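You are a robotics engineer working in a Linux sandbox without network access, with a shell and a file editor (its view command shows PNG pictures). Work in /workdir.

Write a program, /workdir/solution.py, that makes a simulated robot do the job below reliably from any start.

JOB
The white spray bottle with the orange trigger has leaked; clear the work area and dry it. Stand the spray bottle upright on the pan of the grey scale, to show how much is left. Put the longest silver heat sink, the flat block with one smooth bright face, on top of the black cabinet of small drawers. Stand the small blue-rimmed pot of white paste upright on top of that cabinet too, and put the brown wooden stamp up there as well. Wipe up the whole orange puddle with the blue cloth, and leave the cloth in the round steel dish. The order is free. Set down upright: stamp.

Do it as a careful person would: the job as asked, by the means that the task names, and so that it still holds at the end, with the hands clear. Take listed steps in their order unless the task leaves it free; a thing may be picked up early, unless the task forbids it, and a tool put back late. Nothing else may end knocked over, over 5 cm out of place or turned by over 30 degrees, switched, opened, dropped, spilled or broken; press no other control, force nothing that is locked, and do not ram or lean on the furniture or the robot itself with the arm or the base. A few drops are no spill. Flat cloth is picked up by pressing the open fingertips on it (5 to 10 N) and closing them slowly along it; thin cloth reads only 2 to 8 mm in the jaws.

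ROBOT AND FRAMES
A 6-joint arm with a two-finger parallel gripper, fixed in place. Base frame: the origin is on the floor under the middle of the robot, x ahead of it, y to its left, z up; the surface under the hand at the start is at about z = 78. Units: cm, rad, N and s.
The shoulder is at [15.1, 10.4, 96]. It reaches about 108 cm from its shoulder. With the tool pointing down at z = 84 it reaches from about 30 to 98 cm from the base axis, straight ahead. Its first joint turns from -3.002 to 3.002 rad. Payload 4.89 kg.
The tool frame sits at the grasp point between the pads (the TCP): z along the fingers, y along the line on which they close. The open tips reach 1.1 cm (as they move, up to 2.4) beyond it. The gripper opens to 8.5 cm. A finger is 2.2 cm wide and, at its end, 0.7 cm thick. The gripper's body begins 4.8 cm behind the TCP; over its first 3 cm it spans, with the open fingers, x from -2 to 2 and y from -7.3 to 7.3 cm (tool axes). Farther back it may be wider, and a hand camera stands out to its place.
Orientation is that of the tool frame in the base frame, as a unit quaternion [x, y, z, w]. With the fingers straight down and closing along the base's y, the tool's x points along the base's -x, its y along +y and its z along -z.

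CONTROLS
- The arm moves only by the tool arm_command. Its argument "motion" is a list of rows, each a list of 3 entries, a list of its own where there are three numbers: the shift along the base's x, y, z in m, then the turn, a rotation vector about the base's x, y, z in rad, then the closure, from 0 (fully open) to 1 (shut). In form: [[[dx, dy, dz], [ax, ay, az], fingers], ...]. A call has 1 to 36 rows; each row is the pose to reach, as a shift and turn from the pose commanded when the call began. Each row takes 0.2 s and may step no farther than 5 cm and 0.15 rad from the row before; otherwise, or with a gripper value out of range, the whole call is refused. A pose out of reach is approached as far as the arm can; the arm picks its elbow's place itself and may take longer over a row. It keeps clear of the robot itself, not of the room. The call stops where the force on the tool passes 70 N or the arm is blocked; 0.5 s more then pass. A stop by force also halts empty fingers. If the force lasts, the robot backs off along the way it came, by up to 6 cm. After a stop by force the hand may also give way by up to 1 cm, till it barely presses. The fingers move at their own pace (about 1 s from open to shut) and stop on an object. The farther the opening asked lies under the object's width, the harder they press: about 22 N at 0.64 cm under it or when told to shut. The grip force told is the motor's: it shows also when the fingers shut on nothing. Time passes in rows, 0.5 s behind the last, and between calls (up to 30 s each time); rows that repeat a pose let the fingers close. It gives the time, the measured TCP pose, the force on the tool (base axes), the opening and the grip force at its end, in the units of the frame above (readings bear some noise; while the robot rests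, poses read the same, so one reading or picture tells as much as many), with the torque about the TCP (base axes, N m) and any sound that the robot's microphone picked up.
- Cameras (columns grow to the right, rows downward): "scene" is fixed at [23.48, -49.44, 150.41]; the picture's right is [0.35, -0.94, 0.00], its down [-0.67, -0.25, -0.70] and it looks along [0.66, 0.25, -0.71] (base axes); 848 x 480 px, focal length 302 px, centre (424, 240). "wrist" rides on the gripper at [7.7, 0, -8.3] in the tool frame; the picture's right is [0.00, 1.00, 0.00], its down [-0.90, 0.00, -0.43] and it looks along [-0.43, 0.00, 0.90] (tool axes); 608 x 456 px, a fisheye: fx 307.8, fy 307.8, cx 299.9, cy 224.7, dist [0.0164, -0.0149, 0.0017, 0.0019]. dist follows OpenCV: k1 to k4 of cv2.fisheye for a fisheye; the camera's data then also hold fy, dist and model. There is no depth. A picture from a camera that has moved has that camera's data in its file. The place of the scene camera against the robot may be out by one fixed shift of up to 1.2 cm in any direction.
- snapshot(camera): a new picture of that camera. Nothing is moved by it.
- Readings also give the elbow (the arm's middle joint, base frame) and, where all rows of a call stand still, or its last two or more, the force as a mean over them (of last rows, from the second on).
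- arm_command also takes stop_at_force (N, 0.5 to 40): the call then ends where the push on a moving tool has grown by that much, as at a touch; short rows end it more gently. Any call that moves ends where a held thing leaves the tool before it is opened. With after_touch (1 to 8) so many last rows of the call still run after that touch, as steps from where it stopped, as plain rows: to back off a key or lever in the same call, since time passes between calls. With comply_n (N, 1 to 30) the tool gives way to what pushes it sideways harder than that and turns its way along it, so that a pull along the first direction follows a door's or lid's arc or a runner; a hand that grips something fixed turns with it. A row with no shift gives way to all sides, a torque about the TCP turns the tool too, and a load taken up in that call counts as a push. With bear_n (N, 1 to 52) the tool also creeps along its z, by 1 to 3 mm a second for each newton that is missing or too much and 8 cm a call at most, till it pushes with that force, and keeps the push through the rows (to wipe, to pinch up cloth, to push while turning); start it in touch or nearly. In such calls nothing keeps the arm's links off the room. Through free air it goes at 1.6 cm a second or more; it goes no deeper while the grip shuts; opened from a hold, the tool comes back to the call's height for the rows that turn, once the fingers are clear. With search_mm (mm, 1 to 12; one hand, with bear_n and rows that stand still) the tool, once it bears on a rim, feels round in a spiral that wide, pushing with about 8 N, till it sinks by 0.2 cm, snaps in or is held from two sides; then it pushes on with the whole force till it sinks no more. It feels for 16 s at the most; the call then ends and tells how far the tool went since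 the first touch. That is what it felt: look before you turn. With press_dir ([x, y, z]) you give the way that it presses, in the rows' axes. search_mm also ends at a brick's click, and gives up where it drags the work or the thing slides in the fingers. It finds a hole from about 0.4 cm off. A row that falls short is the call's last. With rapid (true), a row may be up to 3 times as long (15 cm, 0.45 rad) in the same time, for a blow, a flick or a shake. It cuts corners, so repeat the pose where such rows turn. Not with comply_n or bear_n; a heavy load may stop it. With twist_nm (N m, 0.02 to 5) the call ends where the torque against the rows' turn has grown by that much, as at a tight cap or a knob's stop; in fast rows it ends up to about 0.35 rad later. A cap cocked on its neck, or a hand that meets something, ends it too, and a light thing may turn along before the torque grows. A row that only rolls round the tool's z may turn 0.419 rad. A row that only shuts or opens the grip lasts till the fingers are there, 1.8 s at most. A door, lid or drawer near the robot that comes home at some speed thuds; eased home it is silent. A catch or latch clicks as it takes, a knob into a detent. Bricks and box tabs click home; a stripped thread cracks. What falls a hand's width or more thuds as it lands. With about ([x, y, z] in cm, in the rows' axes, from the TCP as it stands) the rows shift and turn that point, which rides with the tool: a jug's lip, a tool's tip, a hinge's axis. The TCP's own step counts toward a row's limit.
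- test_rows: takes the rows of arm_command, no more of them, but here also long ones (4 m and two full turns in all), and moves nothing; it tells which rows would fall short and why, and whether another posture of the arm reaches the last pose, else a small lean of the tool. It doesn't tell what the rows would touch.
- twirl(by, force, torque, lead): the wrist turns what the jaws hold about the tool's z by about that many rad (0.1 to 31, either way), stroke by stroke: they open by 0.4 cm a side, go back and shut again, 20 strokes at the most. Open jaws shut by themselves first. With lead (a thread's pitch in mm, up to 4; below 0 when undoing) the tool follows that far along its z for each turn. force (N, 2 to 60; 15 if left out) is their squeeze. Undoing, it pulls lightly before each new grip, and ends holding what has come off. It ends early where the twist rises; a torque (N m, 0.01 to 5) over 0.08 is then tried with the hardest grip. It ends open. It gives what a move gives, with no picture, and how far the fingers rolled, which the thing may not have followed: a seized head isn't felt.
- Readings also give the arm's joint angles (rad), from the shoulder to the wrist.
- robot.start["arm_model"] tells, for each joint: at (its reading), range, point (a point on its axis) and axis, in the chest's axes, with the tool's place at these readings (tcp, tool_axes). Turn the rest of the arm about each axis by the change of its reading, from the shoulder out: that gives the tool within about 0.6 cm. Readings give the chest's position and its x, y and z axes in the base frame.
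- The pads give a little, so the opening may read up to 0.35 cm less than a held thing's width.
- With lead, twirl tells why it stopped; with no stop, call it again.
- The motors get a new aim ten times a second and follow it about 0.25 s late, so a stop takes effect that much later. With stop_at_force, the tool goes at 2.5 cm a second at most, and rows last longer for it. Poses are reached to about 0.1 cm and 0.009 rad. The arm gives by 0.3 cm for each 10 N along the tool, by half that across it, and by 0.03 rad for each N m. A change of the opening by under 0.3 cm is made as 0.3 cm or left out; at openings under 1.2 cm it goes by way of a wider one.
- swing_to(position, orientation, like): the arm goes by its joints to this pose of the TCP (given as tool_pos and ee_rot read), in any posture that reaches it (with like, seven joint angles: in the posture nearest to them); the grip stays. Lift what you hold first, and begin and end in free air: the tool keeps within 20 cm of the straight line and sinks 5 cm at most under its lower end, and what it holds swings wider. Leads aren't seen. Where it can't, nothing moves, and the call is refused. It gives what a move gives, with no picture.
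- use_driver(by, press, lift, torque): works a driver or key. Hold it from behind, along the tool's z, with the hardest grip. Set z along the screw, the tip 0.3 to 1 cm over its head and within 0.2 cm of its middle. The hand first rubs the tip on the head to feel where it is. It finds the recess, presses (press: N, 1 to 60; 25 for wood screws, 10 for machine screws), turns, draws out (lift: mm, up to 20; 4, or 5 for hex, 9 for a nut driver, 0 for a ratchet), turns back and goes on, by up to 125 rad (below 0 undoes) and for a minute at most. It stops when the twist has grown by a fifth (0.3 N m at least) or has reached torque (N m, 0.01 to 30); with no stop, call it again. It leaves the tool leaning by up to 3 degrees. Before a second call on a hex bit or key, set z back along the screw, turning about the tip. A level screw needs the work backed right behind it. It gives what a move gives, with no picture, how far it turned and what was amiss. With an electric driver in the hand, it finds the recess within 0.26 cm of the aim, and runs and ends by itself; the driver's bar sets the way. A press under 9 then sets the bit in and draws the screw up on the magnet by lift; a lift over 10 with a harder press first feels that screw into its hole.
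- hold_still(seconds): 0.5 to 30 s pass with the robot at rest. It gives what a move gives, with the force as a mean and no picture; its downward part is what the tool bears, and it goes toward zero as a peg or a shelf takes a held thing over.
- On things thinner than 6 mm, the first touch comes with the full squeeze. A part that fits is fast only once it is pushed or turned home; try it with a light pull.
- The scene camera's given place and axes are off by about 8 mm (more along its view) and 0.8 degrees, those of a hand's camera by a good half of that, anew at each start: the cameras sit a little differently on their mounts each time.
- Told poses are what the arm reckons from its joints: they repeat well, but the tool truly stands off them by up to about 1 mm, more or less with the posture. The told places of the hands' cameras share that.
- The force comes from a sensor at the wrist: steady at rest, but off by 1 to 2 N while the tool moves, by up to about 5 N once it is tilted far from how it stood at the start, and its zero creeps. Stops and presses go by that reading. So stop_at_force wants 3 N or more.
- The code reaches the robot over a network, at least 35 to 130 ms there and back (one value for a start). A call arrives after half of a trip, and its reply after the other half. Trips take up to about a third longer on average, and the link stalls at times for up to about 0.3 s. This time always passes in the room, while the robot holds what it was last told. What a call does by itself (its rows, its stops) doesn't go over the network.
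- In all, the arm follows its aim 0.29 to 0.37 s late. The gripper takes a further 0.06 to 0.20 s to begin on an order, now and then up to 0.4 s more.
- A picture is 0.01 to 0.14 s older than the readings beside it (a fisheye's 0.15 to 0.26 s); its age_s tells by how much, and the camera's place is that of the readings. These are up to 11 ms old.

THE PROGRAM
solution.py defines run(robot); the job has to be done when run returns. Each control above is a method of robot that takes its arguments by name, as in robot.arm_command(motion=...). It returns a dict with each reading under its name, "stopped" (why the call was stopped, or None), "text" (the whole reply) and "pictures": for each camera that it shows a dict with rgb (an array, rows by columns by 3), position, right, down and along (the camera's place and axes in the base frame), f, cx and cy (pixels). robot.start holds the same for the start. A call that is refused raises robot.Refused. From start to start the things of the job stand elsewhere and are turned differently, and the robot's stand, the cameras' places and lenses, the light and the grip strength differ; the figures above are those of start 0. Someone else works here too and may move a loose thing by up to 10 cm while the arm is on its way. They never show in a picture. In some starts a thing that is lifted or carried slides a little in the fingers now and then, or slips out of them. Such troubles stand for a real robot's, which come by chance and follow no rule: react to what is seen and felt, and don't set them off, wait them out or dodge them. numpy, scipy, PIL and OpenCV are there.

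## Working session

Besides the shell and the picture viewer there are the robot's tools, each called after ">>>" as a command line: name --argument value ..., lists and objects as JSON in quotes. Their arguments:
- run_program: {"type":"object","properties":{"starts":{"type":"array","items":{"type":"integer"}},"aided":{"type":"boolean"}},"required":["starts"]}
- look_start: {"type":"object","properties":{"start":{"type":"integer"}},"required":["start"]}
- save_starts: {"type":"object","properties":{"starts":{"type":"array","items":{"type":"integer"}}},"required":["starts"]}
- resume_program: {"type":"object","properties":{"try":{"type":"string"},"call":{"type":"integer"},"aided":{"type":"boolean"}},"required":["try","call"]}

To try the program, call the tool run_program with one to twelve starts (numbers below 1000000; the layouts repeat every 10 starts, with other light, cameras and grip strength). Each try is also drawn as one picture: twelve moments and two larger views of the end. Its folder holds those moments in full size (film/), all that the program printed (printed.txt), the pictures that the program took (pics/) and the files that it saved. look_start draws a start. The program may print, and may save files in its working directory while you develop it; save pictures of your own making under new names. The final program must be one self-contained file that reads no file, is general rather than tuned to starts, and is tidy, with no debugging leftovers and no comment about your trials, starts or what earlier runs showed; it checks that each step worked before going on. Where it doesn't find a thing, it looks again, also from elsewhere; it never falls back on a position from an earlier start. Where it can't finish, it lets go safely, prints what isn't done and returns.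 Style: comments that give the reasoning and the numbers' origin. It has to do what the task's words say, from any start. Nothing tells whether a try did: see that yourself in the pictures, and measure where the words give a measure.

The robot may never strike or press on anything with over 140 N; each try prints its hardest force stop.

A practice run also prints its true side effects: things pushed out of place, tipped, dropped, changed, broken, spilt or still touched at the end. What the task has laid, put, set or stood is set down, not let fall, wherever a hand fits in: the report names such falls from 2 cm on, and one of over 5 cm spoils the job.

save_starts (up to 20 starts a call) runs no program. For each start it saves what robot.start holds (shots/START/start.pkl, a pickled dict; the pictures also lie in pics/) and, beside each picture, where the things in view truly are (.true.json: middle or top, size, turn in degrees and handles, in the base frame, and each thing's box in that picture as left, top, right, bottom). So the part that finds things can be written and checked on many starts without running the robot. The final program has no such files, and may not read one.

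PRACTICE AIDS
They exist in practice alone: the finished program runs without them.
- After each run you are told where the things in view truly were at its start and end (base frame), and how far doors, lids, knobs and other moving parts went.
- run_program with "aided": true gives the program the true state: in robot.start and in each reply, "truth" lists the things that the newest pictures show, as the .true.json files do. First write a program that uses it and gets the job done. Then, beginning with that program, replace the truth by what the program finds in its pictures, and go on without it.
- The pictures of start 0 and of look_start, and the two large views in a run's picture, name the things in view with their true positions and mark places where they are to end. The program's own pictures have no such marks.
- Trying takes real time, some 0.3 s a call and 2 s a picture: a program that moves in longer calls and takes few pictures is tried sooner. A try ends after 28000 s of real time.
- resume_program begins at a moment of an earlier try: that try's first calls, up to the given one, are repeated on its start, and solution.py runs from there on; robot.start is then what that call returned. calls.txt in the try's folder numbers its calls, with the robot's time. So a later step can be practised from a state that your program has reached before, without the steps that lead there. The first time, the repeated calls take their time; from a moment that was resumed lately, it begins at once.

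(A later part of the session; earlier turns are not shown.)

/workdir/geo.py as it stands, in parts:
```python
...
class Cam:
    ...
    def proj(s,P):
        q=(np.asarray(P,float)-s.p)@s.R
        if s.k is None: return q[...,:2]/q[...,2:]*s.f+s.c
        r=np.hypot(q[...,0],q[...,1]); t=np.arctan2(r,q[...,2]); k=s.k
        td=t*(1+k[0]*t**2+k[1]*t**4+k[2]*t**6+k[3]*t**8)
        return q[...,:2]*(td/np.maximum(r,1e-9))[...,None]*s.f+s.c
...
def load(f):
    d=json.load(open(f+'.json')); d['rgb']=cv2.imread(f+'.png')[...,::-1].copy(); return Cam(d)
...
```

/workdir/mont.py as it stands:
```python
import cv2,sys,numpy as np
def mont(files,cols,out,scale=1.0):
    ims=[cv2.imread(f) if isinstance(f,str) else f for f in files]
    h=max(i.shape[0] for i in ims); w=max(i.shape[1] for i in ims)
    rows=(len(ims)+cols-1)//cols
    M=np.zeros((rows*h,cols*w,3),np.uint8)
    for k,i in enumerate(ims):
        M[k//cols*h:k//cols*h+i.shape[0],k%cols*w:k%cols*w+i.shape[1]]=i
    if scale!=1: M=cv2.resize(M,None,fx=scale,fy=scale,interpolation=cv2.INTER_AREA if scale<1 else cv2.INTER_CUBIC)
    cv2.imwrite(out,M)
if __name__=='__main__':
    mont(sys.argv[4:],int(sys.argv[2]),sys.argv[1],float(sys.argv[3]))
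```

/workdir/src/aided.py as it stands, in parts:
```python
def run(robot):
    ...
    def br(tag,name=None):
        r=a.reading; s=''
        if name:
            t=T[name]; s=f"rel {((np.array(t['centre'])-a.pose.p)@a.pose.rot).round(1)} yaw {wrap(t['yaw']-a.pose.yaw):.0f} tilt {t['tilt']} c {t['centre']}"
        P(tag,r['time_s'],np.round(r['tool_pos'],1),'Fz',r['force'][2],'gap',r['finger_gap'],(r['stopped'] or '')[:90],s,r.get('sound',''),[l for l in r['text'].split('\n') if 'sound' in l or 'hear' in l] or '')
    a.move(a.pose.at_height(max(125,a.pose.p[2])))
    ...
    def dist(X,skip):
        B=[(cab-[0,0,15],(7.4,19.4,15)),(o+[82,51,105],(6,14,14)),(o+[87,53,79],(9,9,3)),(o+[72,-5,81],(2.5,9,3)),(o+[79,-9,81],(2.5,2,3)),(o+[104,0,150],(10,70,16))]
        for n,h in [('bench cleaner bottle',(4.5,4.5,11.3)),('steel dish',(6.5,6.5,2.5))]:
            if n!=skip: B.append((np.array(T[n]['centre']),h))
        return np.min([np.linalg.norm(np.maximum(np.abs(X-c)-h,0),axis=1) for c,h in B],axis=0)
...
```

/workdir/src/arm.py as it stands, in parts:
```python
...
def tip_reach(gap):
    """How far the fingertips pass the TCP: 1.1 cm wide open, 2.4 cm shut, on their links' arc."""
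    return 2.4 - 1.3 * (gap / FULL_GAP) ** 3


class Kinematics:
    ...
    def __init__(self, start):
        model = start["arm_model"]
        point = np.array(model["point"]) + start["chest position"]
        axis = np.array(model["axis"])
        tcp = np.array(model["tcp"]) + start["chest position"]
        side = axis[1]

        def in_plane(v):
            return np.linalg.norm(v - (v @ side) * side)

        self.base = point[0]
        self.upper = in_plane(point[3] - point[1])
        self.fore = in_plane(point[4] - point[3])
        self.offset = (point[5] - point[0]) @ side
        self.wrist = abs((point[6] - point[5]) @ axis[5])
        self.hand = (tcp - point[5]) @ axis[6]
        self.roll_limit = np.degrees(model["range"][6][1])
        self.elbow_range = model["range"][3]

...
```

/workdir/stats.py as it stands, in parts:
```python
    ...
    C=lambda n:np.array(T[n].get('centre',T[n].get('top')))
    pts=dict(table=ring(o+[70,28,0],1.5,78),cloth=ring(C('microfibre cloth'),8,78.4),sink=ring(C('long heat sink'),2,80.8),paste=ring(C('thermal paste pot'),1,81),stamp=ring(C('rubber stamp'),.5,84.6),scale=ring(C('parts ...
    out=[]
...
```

View /workdir/v/a.png

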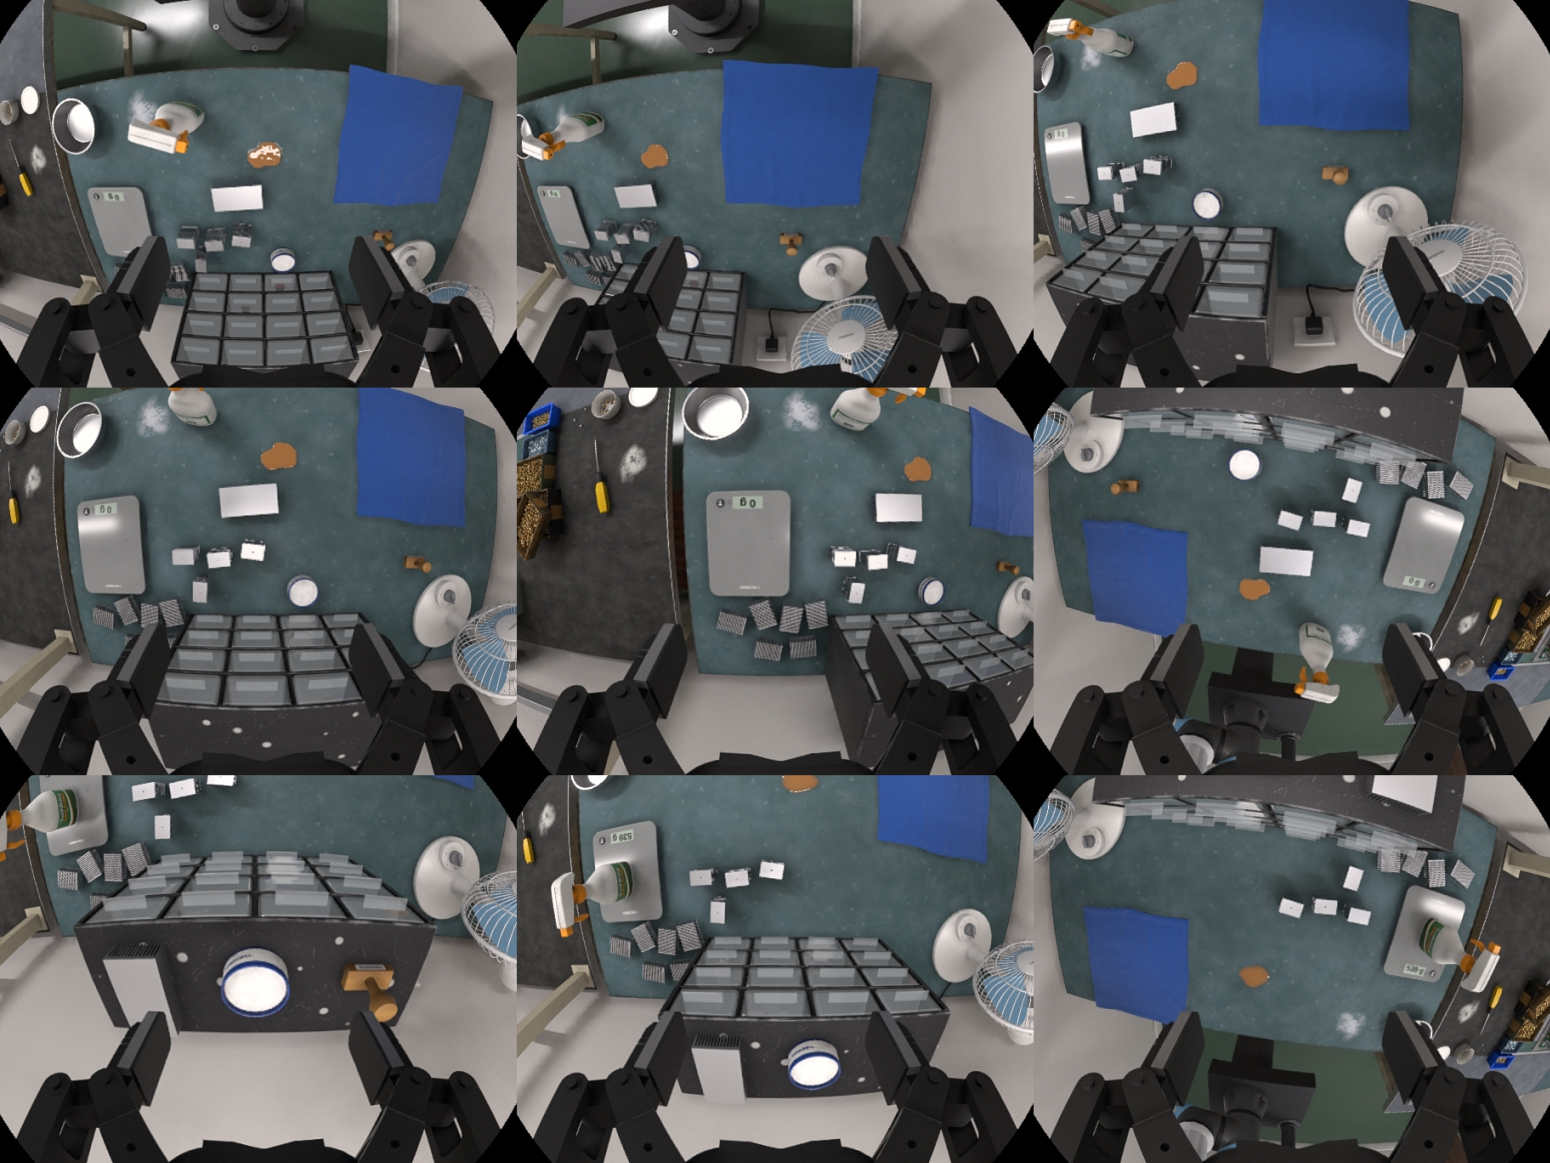

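```bash
cd /workdir; cat > sec.py <<'E'
import pickle,cv2,numpy as np
from geo import *; from mont import mont
def section(c,O,U,V,ur,vr,res):
    u=np.arange(*ur,res); v=np.arange(vr[1],vr[0],-res)
    P=O+u[None,:,None]*np.array(U)+v[:,None,None]*np.array(V)
    uv=c.proj(P).astype(np.float32); im=cv2.remap(c.rgb,uv[...,0],uv[...,1],cv2.INTER_CUBIC)[...,::-1].copy()
    for k in range(int(np.ceil(ur[0])),int(ur[1])+1):
        if k%2==0: x=int((k-ur[0])/res); cv2.line(im,(x,0),(x,im.shape[0]),(0,255,255) if k==0 else (0,120,0),1)
    for k in range(int(np.ceil(vr[0])),int(vr[1])+1):
        if k%2==0: y=int((vr[1]-k)/res); cv2.line(im,(0,y),(im.shape[1],y),(0,255,255) if k%10==0 else (0,120,0),1)
    return im
def get(s,tag,k=0):
    L=pickle.load(open(f'runs/008_start{s}/log.pkl','rb')); T={}
    r=[x for x in L if x['tag']==tag][k]
    for x in L:
        for t in x['truth']: T[t['name']]=t
        if x is r: break
    return Cam(r['pictures']['wrist']),T
ims=[]
for s,tag in [(5,'pre long heat sink'),(8,'pre long heat sink'),(7,'pre long heat sink')]:
    c,T=get(s,tag); b=T['bench cleaner bottle']; y=np.radians(b['yaw']); O=np.array(b['centre'])-[0,0,11.25]
    ims.append(section(c,O,[np.cos(y),np.sin(y),0],[0,0,1],(-7,7),(-2,24),0.05))
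c,T=get(6,'final',1); b=T['bench cleaner bottle']; y=np.radians(b['yaw']); O=np.array(b['centre'])-[0,0,11.25]
ims.append(section(c,O,[np.cos(y),np.sin(y),0],[0,0,1],(-7,7),(-2,24),0.05))
c,T=get(9,'pre bench cleaner bottle'); b=T['bench cleaner bottle']; y=np.radians(b['yaw']); O=np.array(b['centre'])+[0,0,11.25]
ims.append(section(c,O,[-np.sin(y),np.cos(y),0],[np.cos(y),np.sin(y),0],(-7,7),(-7,7),0.05))
c,T=get(9,'pre rubber stamp'); O=np.array(T['rubber stamp']['centre'])-[0,0,3.3]
ims.append(section(c,O,[0,1,0],[0,0,1],(-3.5,3.5),(-2,9),0.025))
c,T=get(9,'survey',5); O=np.array(T['parts scale pan']['top'])-[1.8,0,0]
ims.append(section(c,O,[0,1,0],[1,0,0],(-10,10),(-13,13),0.07))
cv2.imwrite('v/a.png',np.hstack([cv2.copyMakeBorder(i,0,520-i.shape[0],0,4,0) for i in ims]))
E
python3 sec.py
```

```text
(no output)
```

View /workdir/v/a.png

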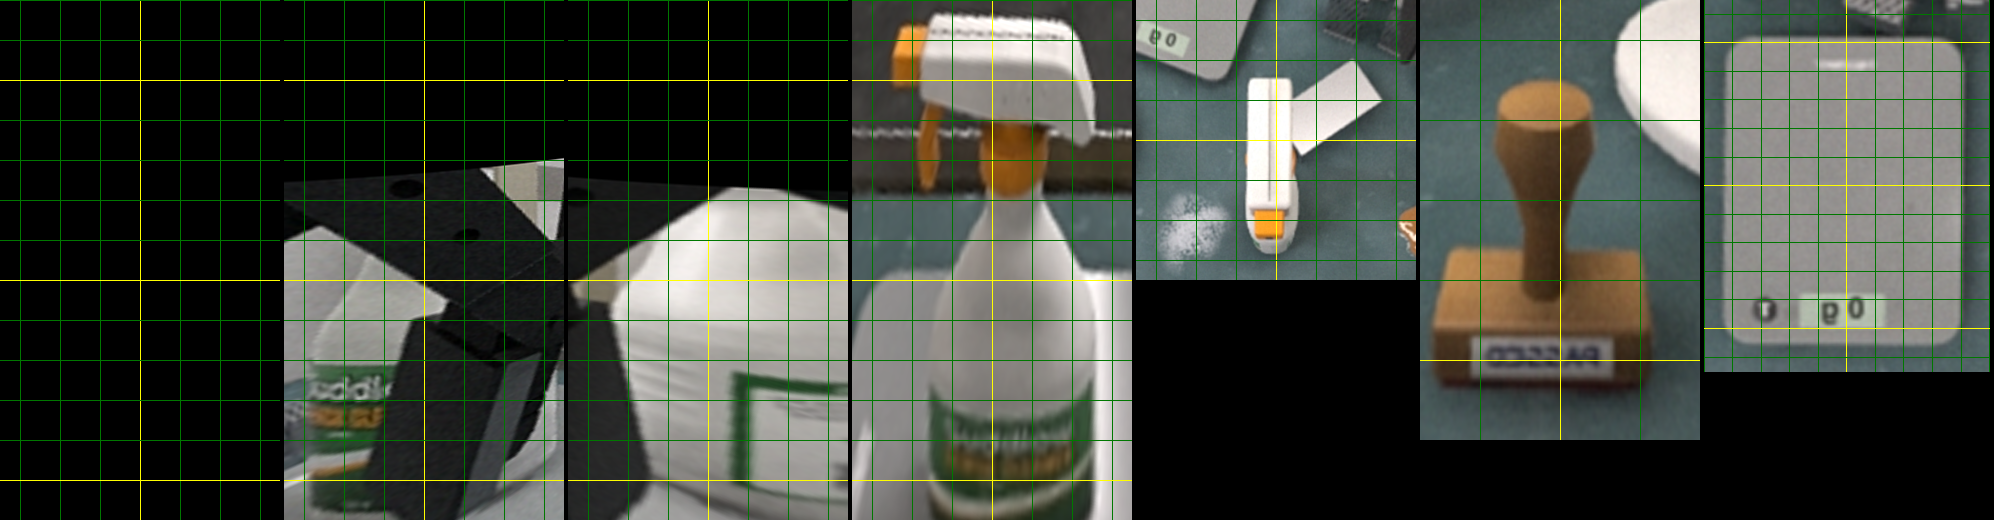

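```bash
cd /workdir; cat > src/vision.py <<'E'
# --------------------------------------------------------------------------------------
# Pictures
# --------------------------------------------------------------------------------------
def log_ratios(rgb):
    """log(R/G), log(B/G) and G. The ratios hardly change with light and shade."""
    red, green, blue = cv2.split(cv2.GaussianBlur(rgb.astype(np.float32), (0, 0), 0.8) + 2)
    return np.log(red / green), np.log(blue / green), green


class Camera:
    """What sets this run's wrist camera apart: its colour cast, its gain and its mounting error."""

    def __init__(self, picture):
        # The teal bench fills much of any view from above, so it serves as the grey card.
        red, blue, green = log_ratios(picture["rgb"])
        teal = (red < -0.12) & (red > -0.36) & (blue > -0.09) & (blue < 0.17) & (green > 40)
        self.cast = np.median(red[teal]) - BENCH_RED, np.median(blue[teal]) - BENCH_BLUE
        self.level = np.median(green[teal])
        self.shift = np.zeros(3)
        self.turn = np.eye(3)

    def colours(self, rgb):
        """Masks of the colours that the job's things have."""
        red, blue, green = log_ratios(rgb)
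        red, blue, level = red - self.cast[0], blue - self.cast[1], green / self.level
        warm = red - blue
        bench = (red < BENCH_RED / 2) & (blue < 0.16)       # halfway from grey to teal
        plain = (abs(red) < -BENCH_RED / 2) & (abs(blue) < 0.16)
        masks = {
            "bench": bench,                                 # also the green floor beyond its edge
            "other": ~bench,
            "blue": (blue > 0.16) & (blue - red > 0.25),
            "cloth": (blue > 0.3) & (blue - red > 0.5),
            "orange": (warm > 0.33) & (red > 0.1) & (level > 0.25),
            "light": plain & (level > 1.25),
            "white": plain & (level > 1.9),
            "grey": plain & (level > 0.95),
            "display": (blue < -0.06) & (red < -0.01) & (level > 1.3),
            "black": ~bench & (abs(blue) < 0.2) & (level < 0.85),
            "dim": ~bench & (abs(blue) < 0.2) & (level < 1.35),
        }
        return {name: mask.view(np.uint8) for name, mask in masks.items()}


class View:
    """One wrist picture: where it was taken from, its colours and the part the hand leaves free."""

    def __init__(self, camera, picture, reading):
        self.camera = camera
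        self.rgb = picture["rgb"]
        self.told_place = np.array(picture["position"], float)
        self.told_axes = np.array([picture["right"], picture["down"], picture["along"]], float).T
        self.focal = np.array([picture["f"], picture["fy"]])
        self.centre = np.array([picture["cx"], picture["cy"]])
        self.dist = np.array(picture["dist"])
        self.colour = camera.colours(self.rgb)
        self.free = self._free_of_hand(reading)

    @property
    def place(self):
        return self.told_place + self.told_axes @ self.camera.shift

    @property
    def axes(self):
        return self.told_axes @ self.camera.turn

    def _stretch(self, angle):
        k1, k2, k3, k4 = self.dist
        square = angle * angle
        return 1 + square * (k1 + square * (k2 + square * (k3 + square * k4)))

    def project(self, points):
        local = (points - self.place) @ self.axes
        radius = np.hypot(local[..., 0], local[..., 1]) + 1e-9
        angle = np.minimum(np.arctan2(radius, local[..., 2]), 1.4)
        return local[..., :2] * (angle * self._stretch(angle) / radius)[..., None] * self.focal + self.centre

    def on_level(self, pixels, z):
        """Where the rays through these pixels meet the level plane at height z."""
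        flat = (np.asarray(pixels, float) - self.centre) / self.focal
        radius = np.hypot(flat[..., 0], flat[..., 1]) + 1e-9
        angle = radius / self._stretch(radius / self._stretch(radius))
        rays = np.concatenate([flat * (np.sin(angle) / radius)[..., None], np.cos(angle)[..., None]], -1)
        rays = rays @ self.axes.T
        return self.place + rays * (z - self.place[2]) / rays[..., 2:]

    def sample(self, points, *images):
        """The images' values at a grid of points; 0 outside the picture."""
        pixels = self.project(points).astype(np.float32)
        return [cv2.remap(image, pixels, None, cv2.INTER_LINEAR) for image in images]

    def hide(self, points, margin=10):
        """Takes the outline of these points, and `margin` pixels around it, out of the free part."""
        outline = cv2.convexHull(self.project(points).round().astype(np.int32))
        cv2.fillConvexPoly(self.free, outline, 0)
        cv2.polylines(self.free, [outline], True, 0, 2 * margin)

    def _free_of_hand(self, reading):
        self.free = np.zeros(self.rgb.shape[:2], np.uint8)
        cv2.circle(self.free, tuple(self.centre.astype(int).tolist()), 318, 1, -1)   # the lens's circle
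        half, tip = reading["finger_gap"] / 2, tip_reach(reading["finger_gap"])
        pieces = [box((-2, 2), (-4.5, 4.5), (-6, -5.2))]
        for s in (-1, 1):
            knuckle = box((-1.6, 1.6), (s * half, s * (half + 2.2)), (tip - 4.6, tip - 3.4))
            pieces += [box((-1.1, 1.1), (s * half, s * (half + 0.9)), (tip - 3.8, tip)),
                       np.vstack([knuckle, box((-2, 2), (s * 0.8, s * 7.3), (-6.5, -5))])]
        tool = Rotation.from_quat(reading["ee_rot"]).as_matrix()
        for piece in pieces:
            self.hide(reading["tool_pos"] + piece @ tool.T)
        return self.free


class Grid:
    """A level raster; rows run along the base's x, columns along its y."""

    def __init__(self, low, high, cell):
        self.low, self.cell = np.array(low[:2], float), cell
        x, y = np.meshgrid(*(np.arange(a, b, cell) for a, b in zip(self.low, high[:2])), indexing="ij")
        self.xy = np.dstack([x, y])

    @classmethod
    def around(cls, place, radius, cell):
        return cls(np.array(place[:2]) - radius, np.array(place[:2]) + radius, cell)

    def at(self, z):
        return np.dstack([self.xy, np.full(self.xy.shape[:2], z)])

    def share(self, views, colour, z):
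        """For each cell at height z: the share of views that show the colour, and how many see it."""
        points, hits, seen = self.at(z), 0.0, 0.0
        for view in views:
            hit, free = view.sample(points, view.colour[colour], view.free)
            hits, seen = hits + hit * free, seen + free
        return (hits / np.maximum(seen, 1)).astype(np.float32), seen


# --------------------------------------------------------------------------------------
# The things, as convex parts in cm: origin in the middle of the foot, z up
# --------------------------------------------------------------------------------------
def box(xs, ys, zs):
    return np.array([(x, y, z) for x in xs for y in ys for z in zs], float)


def ring(radius, z, width=None):
    angle = np.linspace(0, 2 * np.pi, 20, endpoint=False)
    return np.column_stack([radius * np.cos(angle), (width or radius) * np.sin(angle), np.full(20, z)])


def slab(length, width, zs, corner=0.0):
    """A block, with enough points along its edges to follow the fisheye's bending."""
    xs = np.linspace(corner - length / 2, length / 2 - corner, 7)
    ys = np.linspace(corner - width / 2, width / 2 - corner, 7)
    return np.vstack([box(xs, (-width / 2, width / 2), zs), box((-length / 2, length / 2), ys, zs)])


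def joined(*point_sets):
    return np.vstack(point_sets)


class Shape(NamedTuple):
    name: str
    parts: list             # (colour or None, points); those listed later are drawn over the earlier
    weights: dict           # how much each colour counts in a match
    mark: tuple             # (colour, point, radius): a patch that a search can start from
    period: float = 360     # the turn after which it looks the same; 0 if it is round
    halo: float = 0.9       # the width of the border in which its colours must have ended


# The nozzle points along -x.
BOTTLE = Shape("spray bottle", [
    (None, joined(ring(4.05, 0, 2.6), ring(4.05, 8, 2.6))),
    ("light", joined(ring(4.05, 8, 2.6), ring(4.0, 10, 2.6), ring(1.4, 15.2))),
    ("orange", joined(ring(1.65, 15.2), ring(1.65, 18.6))),
    ("orange", box((-4.6, -3.7), (-0.6, 0.6), (15.2, 19.4))),
    ("orange", box((-6.0, -4.5), (-0.75, 0.75), (20.3, 22.0))),
    ("light", np.array([(x, y, z) for y in (-1.2, 1.2) for x, z in
                        ((-4.4, 22.4), (2.3, 22.4), (3.9, 19.6), (3.9, 17.8), (-4.5, 19.6))]))],
    {"light": 0.55, "orange": 0.45}, ("light", (-1.0, 0, 22.0), 1.2), halo=0.7)
# The sink's fins mirror whatever is near, so only its face has a colour.
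SINK = Shape("heat sink", [(None, slab(11.1, 5.8, (0, 2.8))), ("light", slab(11.1, 5.8, (2.8,)))],
             {"light": 1.0}, ("light", (0, 0, 2.8), 2.9), 180)
POT = Shape("paste pot", [
    ("blue", joined(ring(3.15, 0), ring(3.15, 0.6))),
    (None, joined(ring(3.1, 0.6), ring(3.1, 2.7))),
    ("blue", joined(ring(3.2, 2.7), ring(3.2, 3.4))),
    ("light", ring(2.9, 3.4))],
    {"light": 0.5, "blue": 0.5}, ("light", (0, 0, 3.3), 2.8), 0, halo=0.6)
STAMP = Shape("stamp", [
    ("orange", slab(2.6, 5.4, (0.3, 1.7))),
    ("orange", joined(ring(0.5, 1.7), ring(0.55, 3.8))),
    ("orange", joined(ring(0.55, 3.6), ring(1.25, 5.5), ring(1.15, 6.6)))],
    {"orange": 1.0}, ("orange", (0, 0, 1.5), 1.3), 180)
DISH = Shape("steel dish", [(None, joined(ring(4.8, 0), ring(6.6, 5))), ("other", ring(6.6, 5))],
             {"other": 1.0}, ("other", (0, 0, 5), 6.6), 0, halo=1.5)
# The display and the tare button lie at the -x end, the pan takes up the rest.
SCALE = Shape("scale", [("grey", slab(21.5, 16.8, (1.8,), 1.2)),
                        ("display", box((-9.7, -7.3), (-3, 3), (1.8,)))],
              {"grey": 0.75, "display": 0.25}, ("grey", (0, 0, 1.8), 8.4), halo=1.5)
CABINET = Shape("cabinet", [("dim", slab(14.8, 38.8, (0, 10, 20, 30))), ("black", slab(14.8, 38.8, (30,)))],
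                {"dim": 0.75, "black": 0.25}, ("dim", (-7.4, 0, 15), 12), 180, halo=2.0)


class Thing(NamedTuple):
    """A shape at a place, turned by yaw, and how well that matched the pictures (0 to 1)."""
    shape: Shape
    p: np.ndarray
    yaw: float = 0.0
    score: float = 0.0

    def world(self, points):
        return self.p + np.asarray(points, float) @ turn_z(self.yaw).T

    @property
    def points(self):
        return self.world(np.vstack([points for _, points in self.shape.parts]))


def match(thing, view):
    """The overlap of the thing's drawn colours with the picture's, and how much of it shows."""
    shape = thing.shape
    pixels = view.project(thing.points)
    halo = max(2, round(shape.halo * view.focal[0] / np.linalg.norm(thing.p - view.place)))
    low = np.maximum(pixels.min(0) - halo - 1, 0).astype(int)
    high = np.minimum(pixels.max(0) + halo + 2, view.free.shape[::-1]).astype(int)
    if (high - low < 3).any():
        return 0.0, 0.0
    window = np.s_[low[1]:high[1], low[0]:high[0]]
    free = view.free[window]
    labels, near = np.zeros_like(free), np.zeros_like(free)
    colours = list(shape.weights)
    corners = ((pixels - low) * 16).round().astype(np.int32)
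    first = 0
    for colour, points in shape.parts:
        outline = cv2.convexHull(corners[first:first + len(points)])
        first += len(points)
        cv2.fillConvexPoly(labels, outline, colours.index(colour) + 1 if colour else 255, shift=4)
        cv2.polylines(near, [outline], True, 1, 2 * halo, shift=4)
    border = near & free & (labels == 0)
    score = 0.0
    for index, colour in enumerate(colours):
        drawn, shown = free & (labels == index + 1), view.colour[colour][window]
        union = cv2.countNonZero(drawn) + cv2.countNonZero(border & shown)
        score += shape.weights[colour] * cv2.countNonZero(drawn & shown) / max(union, 1)
    spots = pixels.round().astype(int)
    inside = ((spots >= 0) & (spots < view.free.shape[::-1])).all(1)
    return score, view.free[spots[inside, 1], spots[inside, 0]].sum() / len(spots)


def best_views(thing, views, count):
    """The views that show the thing whole and large."""
    shows = [match(thing, view)[1] for view in views]
    rank = [-s ** 3 / np.linalg.norm(thing.p - view.place) for s, view in zip(shows, views)]
    return [views[k] for k in np.argsort(rank)[:count] if shows[k] > 0.45]


def scored(thing, views):
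    return thing._replace(score=float(np.mean([match(thing, view)[0] for view in views] or [0])))


def refine(thing, views, step=1.0, finest=0.05):
    """Slides and turns the thing on its support, in ever finer steps, to its best match."""
    size = np.linalg.norm(thing.points[:, :2] - thing.p[:2], axis=1).max()
    moves = [(1, 0, 0), (-1, 0, 0), (0, 1, 0), (0, -1, 0)]
    if thing.shape.period:
        moves += [(0, 0, 1), (0, 0, -1)]
    thing = scored(thing, views)
    while step >= finest:
        before = thing.score
        for along, across, turn in moves:
            trial = scored(thing._replace(p=thing.world((along * step, across * step, 0)),
                                          yaw=thing.yaw + math.degrees(turn * step / size)), views)
            if trial.score > thing.score:
                thing = trial
        if thing.score < before + 1e-4:
            step /= 2
    return thing


def search(shape, views, grid, support):
    """The best match for the shape, standing at the height `support` anywhere on the grid."""
    colour, mark, radius = shape.mark
    share, seen = grid.share(views, colour, support + mark[2])
    share *= seen >= min(2, len(views))
    sigma = 0.6 * radius / grid.cell
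    blob = cv2.GaussianBlur(share ** 2, (0, 0), sigma) - 0.7 * cv2.GaussianBlur(share ** 2, (0, 0), 2.5 * sigma)
    peaks = np.argwhere((blob == ndimage.maximum_filter(blob, int(3 * sigma) | 1)) & (blob > 0.03))
    starts = []
    for row, column in sorted(peaks, key=lambda peak: -blob[tuple(peak)])[:12]:
        place = np.append(grid.xy[row, column], support)
        turns = [Thing(shape, place - turn_z(yaw) @ (mark[0], mark[1], 0), yaw)
                 for yaw in np.arange(0, shape.period or 1, 20)]
        seeing = best_views(turns[0], views, 4)
        best = max((scored(thing, seeing) for thing in turns), key=lambda thing: thing.score)
        starts.append(refine(best, seeing, max(1.0, radius / 3), max(0.5, radius / 6)))
    starts.sort(key=lambda thing: -thing.score)
    found = [refine(thing, best_views(thing, views, 4)) for thing in starts[:3]]
    return max(found, key=lambda thing: thing.score, default=Thing(shape, np.zeros(3)))
E
cat > src/head0.py <<'E'
import math, pickle
from typing import NamedTuple
import cv2
import numpy as np
from scipy import ndimage
from scipy.optimize import least_squares
from scipy.spatial.distance import cdist
from scipy.spatial.transform import Rotation
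FULL_GAP=8.5; ROW_TURN=7.5; MAX_ROWS=36; BENCH_RED=-0.21; BENCH_BLUE=0.02
def wrap(a): return (a+180)%360-180
def turn_z(d):
    c,s=math.cos(math.radians(d)),math.sin(math.radians(d)); return np.array([[c,-s,0],[s,c,0],[0,0,1]])
def turn_y(d):
    c,s=math.cos(math.radians(d)),math.sin(math.radians(d)); return np.array([[c,0,s],[0,1,0],[-s,0,c]])
E
cat > dev.py <<'E'
import time,sys,os
exec(''.join(open('/workdir/src/'+f+'.py').read() for f in ('head0','arm','vision')))
from mont import mont
np.set_printoptions(precision=2,suppress=True,linewidth=200)
TN={'spray bottle':'bench cleaner bottle','heat sink':'long heat sink','paste pot':'thermal paste pot','stamp':'rubber stamp','steel dish':'steel dish','scale':'parts scale pan','cabinet':'small parts cabinet top'}
def loadrun(d):
    L=pickle.load(open(f'/workdir/runs/{d}/log.pkl','rb')); cam=Camera(L[2]['pictures']['wrist']); T={}; V=[]
    for r in L:
        T=dict(T,**{t['name']:t for t in r.get('truth',[])})
        v=View(cam,r['pictures']['wrist'],r.get('reading',r)); v.tag=r['tag']; v.T=T; V.append(v)
    return cam,V
def truth(shape,T):
    t=T[TN[shape.name]]; y=t['yaw']
    if shape is SCALE: return Thing(shape,np.array(t['top'])-[1.8,0,1.8],0)
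    if shape is CABINET: return Thing(shape,np.array(t['top'])-[0,0,30],0)
    p=np.array(t['centre']); p[2]=t['foot_top_z'][0]
    if shape is BOTTLE: p=p+turn_z(y)@[1,0,0]
    if shape is STAMP: y+=90
    return Thing(shape,p,y)
def err(f,t):
    per=f.shape.period; e=(f.yaw-t.yaw+per/2)%per-per/2 if per else 0
    return f"{f.shape.name[-6:]:6} {f.score:.2f} ({f.p[0]-t.p[0]:+.1f},{f.p[1]-t.p[1]:+.1f},{e:+.0f})"
def draw(v,things=()):
    im=v.rgb[...,::-1].copy()
    for t in things:
        for c,p in t.shape.parts: cv2.polylines(im,[cv2.convexHull(v.project(t.world(p)).round().astype(np.int32))],True,(0,0,255),1)
    return im
def classes(v):
    im=np.zeros_like(v.rgb)
    for n,c in [('bench',(60,90,0)),('dim',(90,90,90)),('black',(30,30,60)),('grey',(150,150,150)),('light',(255,255,255)),('blue',(255,120,0)),('cloth',(255,0,0)),('orange',(0,128,255)),('display',(0,255,0))]: im[v.colour[n]>0]=c
    im[v.free==0]=v.rgb[v.free==0][:,::-1]//2+np.array([60,0,60],np.uint8)
    return im
E
cat > t1.py <<'E'
from dev import *
for s in range(1,11):
    cam,V=loadrun(f'008_start{s}'); S=[v for v in V if v.tag=='survey']; T=S[-1].T; out=[]; t0=time.time()
    g=Grid((15,-65),(105,70),0.5)
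    for sh in (BOTTLE,SINK,POT,STAMP,DISH,SCALE):
        out.append(err(search(sh,S,g,78),truth(sh,T)))
    out.append(err(search(CABINET,S[:3],Grid((55,-50),(120,50),1),78),truth(CABINET,T)))
    print(s,'|'.join(out),round(time.time()-t0))
    if s==1: ims=[classes(S[1]),classes(S[4]),classes([v for v in V if v.tag=='over bench cleaner bottle'][0])]
    if s==10: ims+=[classes(S[1]),classes([v for v in V if v.tag=='pre rubber stamp'][0]),classes([v for v in V if v.tag=='final'][0])]
mont(ims,3,'v/a.png',0.9)
E
python3 t1.py
```

```text
1 bottle 0.43 (-20.3,+68.4,-21)|t sink 0.95 (-0.9,-0.4,+1)|te pot 0.43 (-1.1,-0.4,+0)|stamp  0.66 (-0.8,+0.0,+0)|l dish 0.84 (-0.3,-0.3,+0)|scale  0.81 (-0.9,-0.3,+1)|abinet 0.00 (-13.6,-52.0,+0) 2
2 bottle 0.80 (-0.1,+0.2,+0)|t sink 0.96 (-0.3,-0.0,+0)|te pot 0.46 (-0.5,-0.2,+0)|stamp  0.73 (-0.2,-0.1,-5)|l dish 0.87 (+0.0,+0.5,+0)|scale  0.86 (-0.5,+0.0,+1)|abinet 0.74 (-25.5,-70.6,+3) 2
3 bottle 0.41 (-21.7,+72.0,-117)|t sink 0.94 (+0.9,-0.6,-1)|te pot 0.44 (+0.9,-0.7,+0)|stamp  0.68 (+1.1,-0.6,-5)|l dish 0.81 (+0.7,-0.2,+0)|scale  0.77 (+0.9,-0.9,+0)|abinet 0.00 (-6.6,+52.0,+0) 2
4 bottle 0.55 (+0.6,-0.2,-169)|t sink 0.96 (+0.5,+0.1,+0)|te pot 0.49 (+0.8,+0.2,+0)|stamp  0.71 (+0.8,+0.1,+2)|l dish 0.88 (+0.6,-0.0,+0)|scale  0.82 (+0.3,-0.1,-1)|abinet 0.69 (-32.1,-67.6,-11) 2
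5 bottle 0.67 (-0.0,+0.0,-1)|t sink 0.91 (-0.1,-0.1,+1)|te pot 0.52 (-0.0,-0.1,+0)|stamp  0.77 (+0.1,-0.1,-2)|l dish 0.85 (-0.1,-0.2,+0)|scale  0.82 (-0.2,-0.5,+0)|abinet 0.00 (-11.6,-39.0,+0) 2
6 bottle 0.76 (-0.1,+0.0,+1)|t sink 0.95 (-0.2,+0.2,+0)|te pot 0.57 (-0.1,+0.2,+0)|stamp  0.83 (-0.1,+0.2,+0)|l dish 0.84 (-0.2,+0.6,+0)|scale  0.85 (-0.2,+0.1,-1)|abinet 0.73 (-27.3,-72.1,+15) 2
7 bottle 0.74 (-0.1,+0.1,-0)|t sink 0.96 (-0.2,-0.1,+0)|te pot 0.56 (-0.1,+0.3,+0)|stamp  0.80 (-0.2,+0.3,-2)|l dish 0.85 (-0.1,+0.2,+0)|scale  0.86 (-0.2,-0.1,-1)|abinet 0.00 (-2.6,-52.0,+0) 2
8 bottle 0.81 (-0.1,-0.2,-0)|t sink 0.96 (-0.3,-0.3,+0)|te pot 0.52 (-0.4,-0.3,+0)|stamp  0.78 (+0.0,-0.2,-2)|l dish 0.81 (-0.1,+0.2,+0)|scale  0.81 (-0.4,-0.2,+1)|abinet 0.74 (-25.9,-70.0,+4) 2
9 bottle 0.43 (-26.0,+72.8,-65)|t sink 0.91 (-0.4,-0.2,+0)|te pot 0.45 (-0.9,-0.5,+0)|stamp  0.74 (-0.5,-0.5,+0)|l dish 0.82 (+0.1,+0.0,+0)|scale  0.79 (-0.4,+0.0,+1)|abinet 0.00 (-13.6,-52.0,+0) 2
10 bottle 0.74 (-0.2,+0.3,+1)|t sink 0.92 (-0.2,+0.2,-1)|te pot 0.50 (+0.0,+0.3,+0)|stamp  0.82 (+0.0,+0.4,+2)|l dish 0.87 (+0.1,+0.4,+0)|scale  0.83 (-0.2,-0.1,+0)|abinet 0.74 (-25.2,-70.8,+4) 2
```

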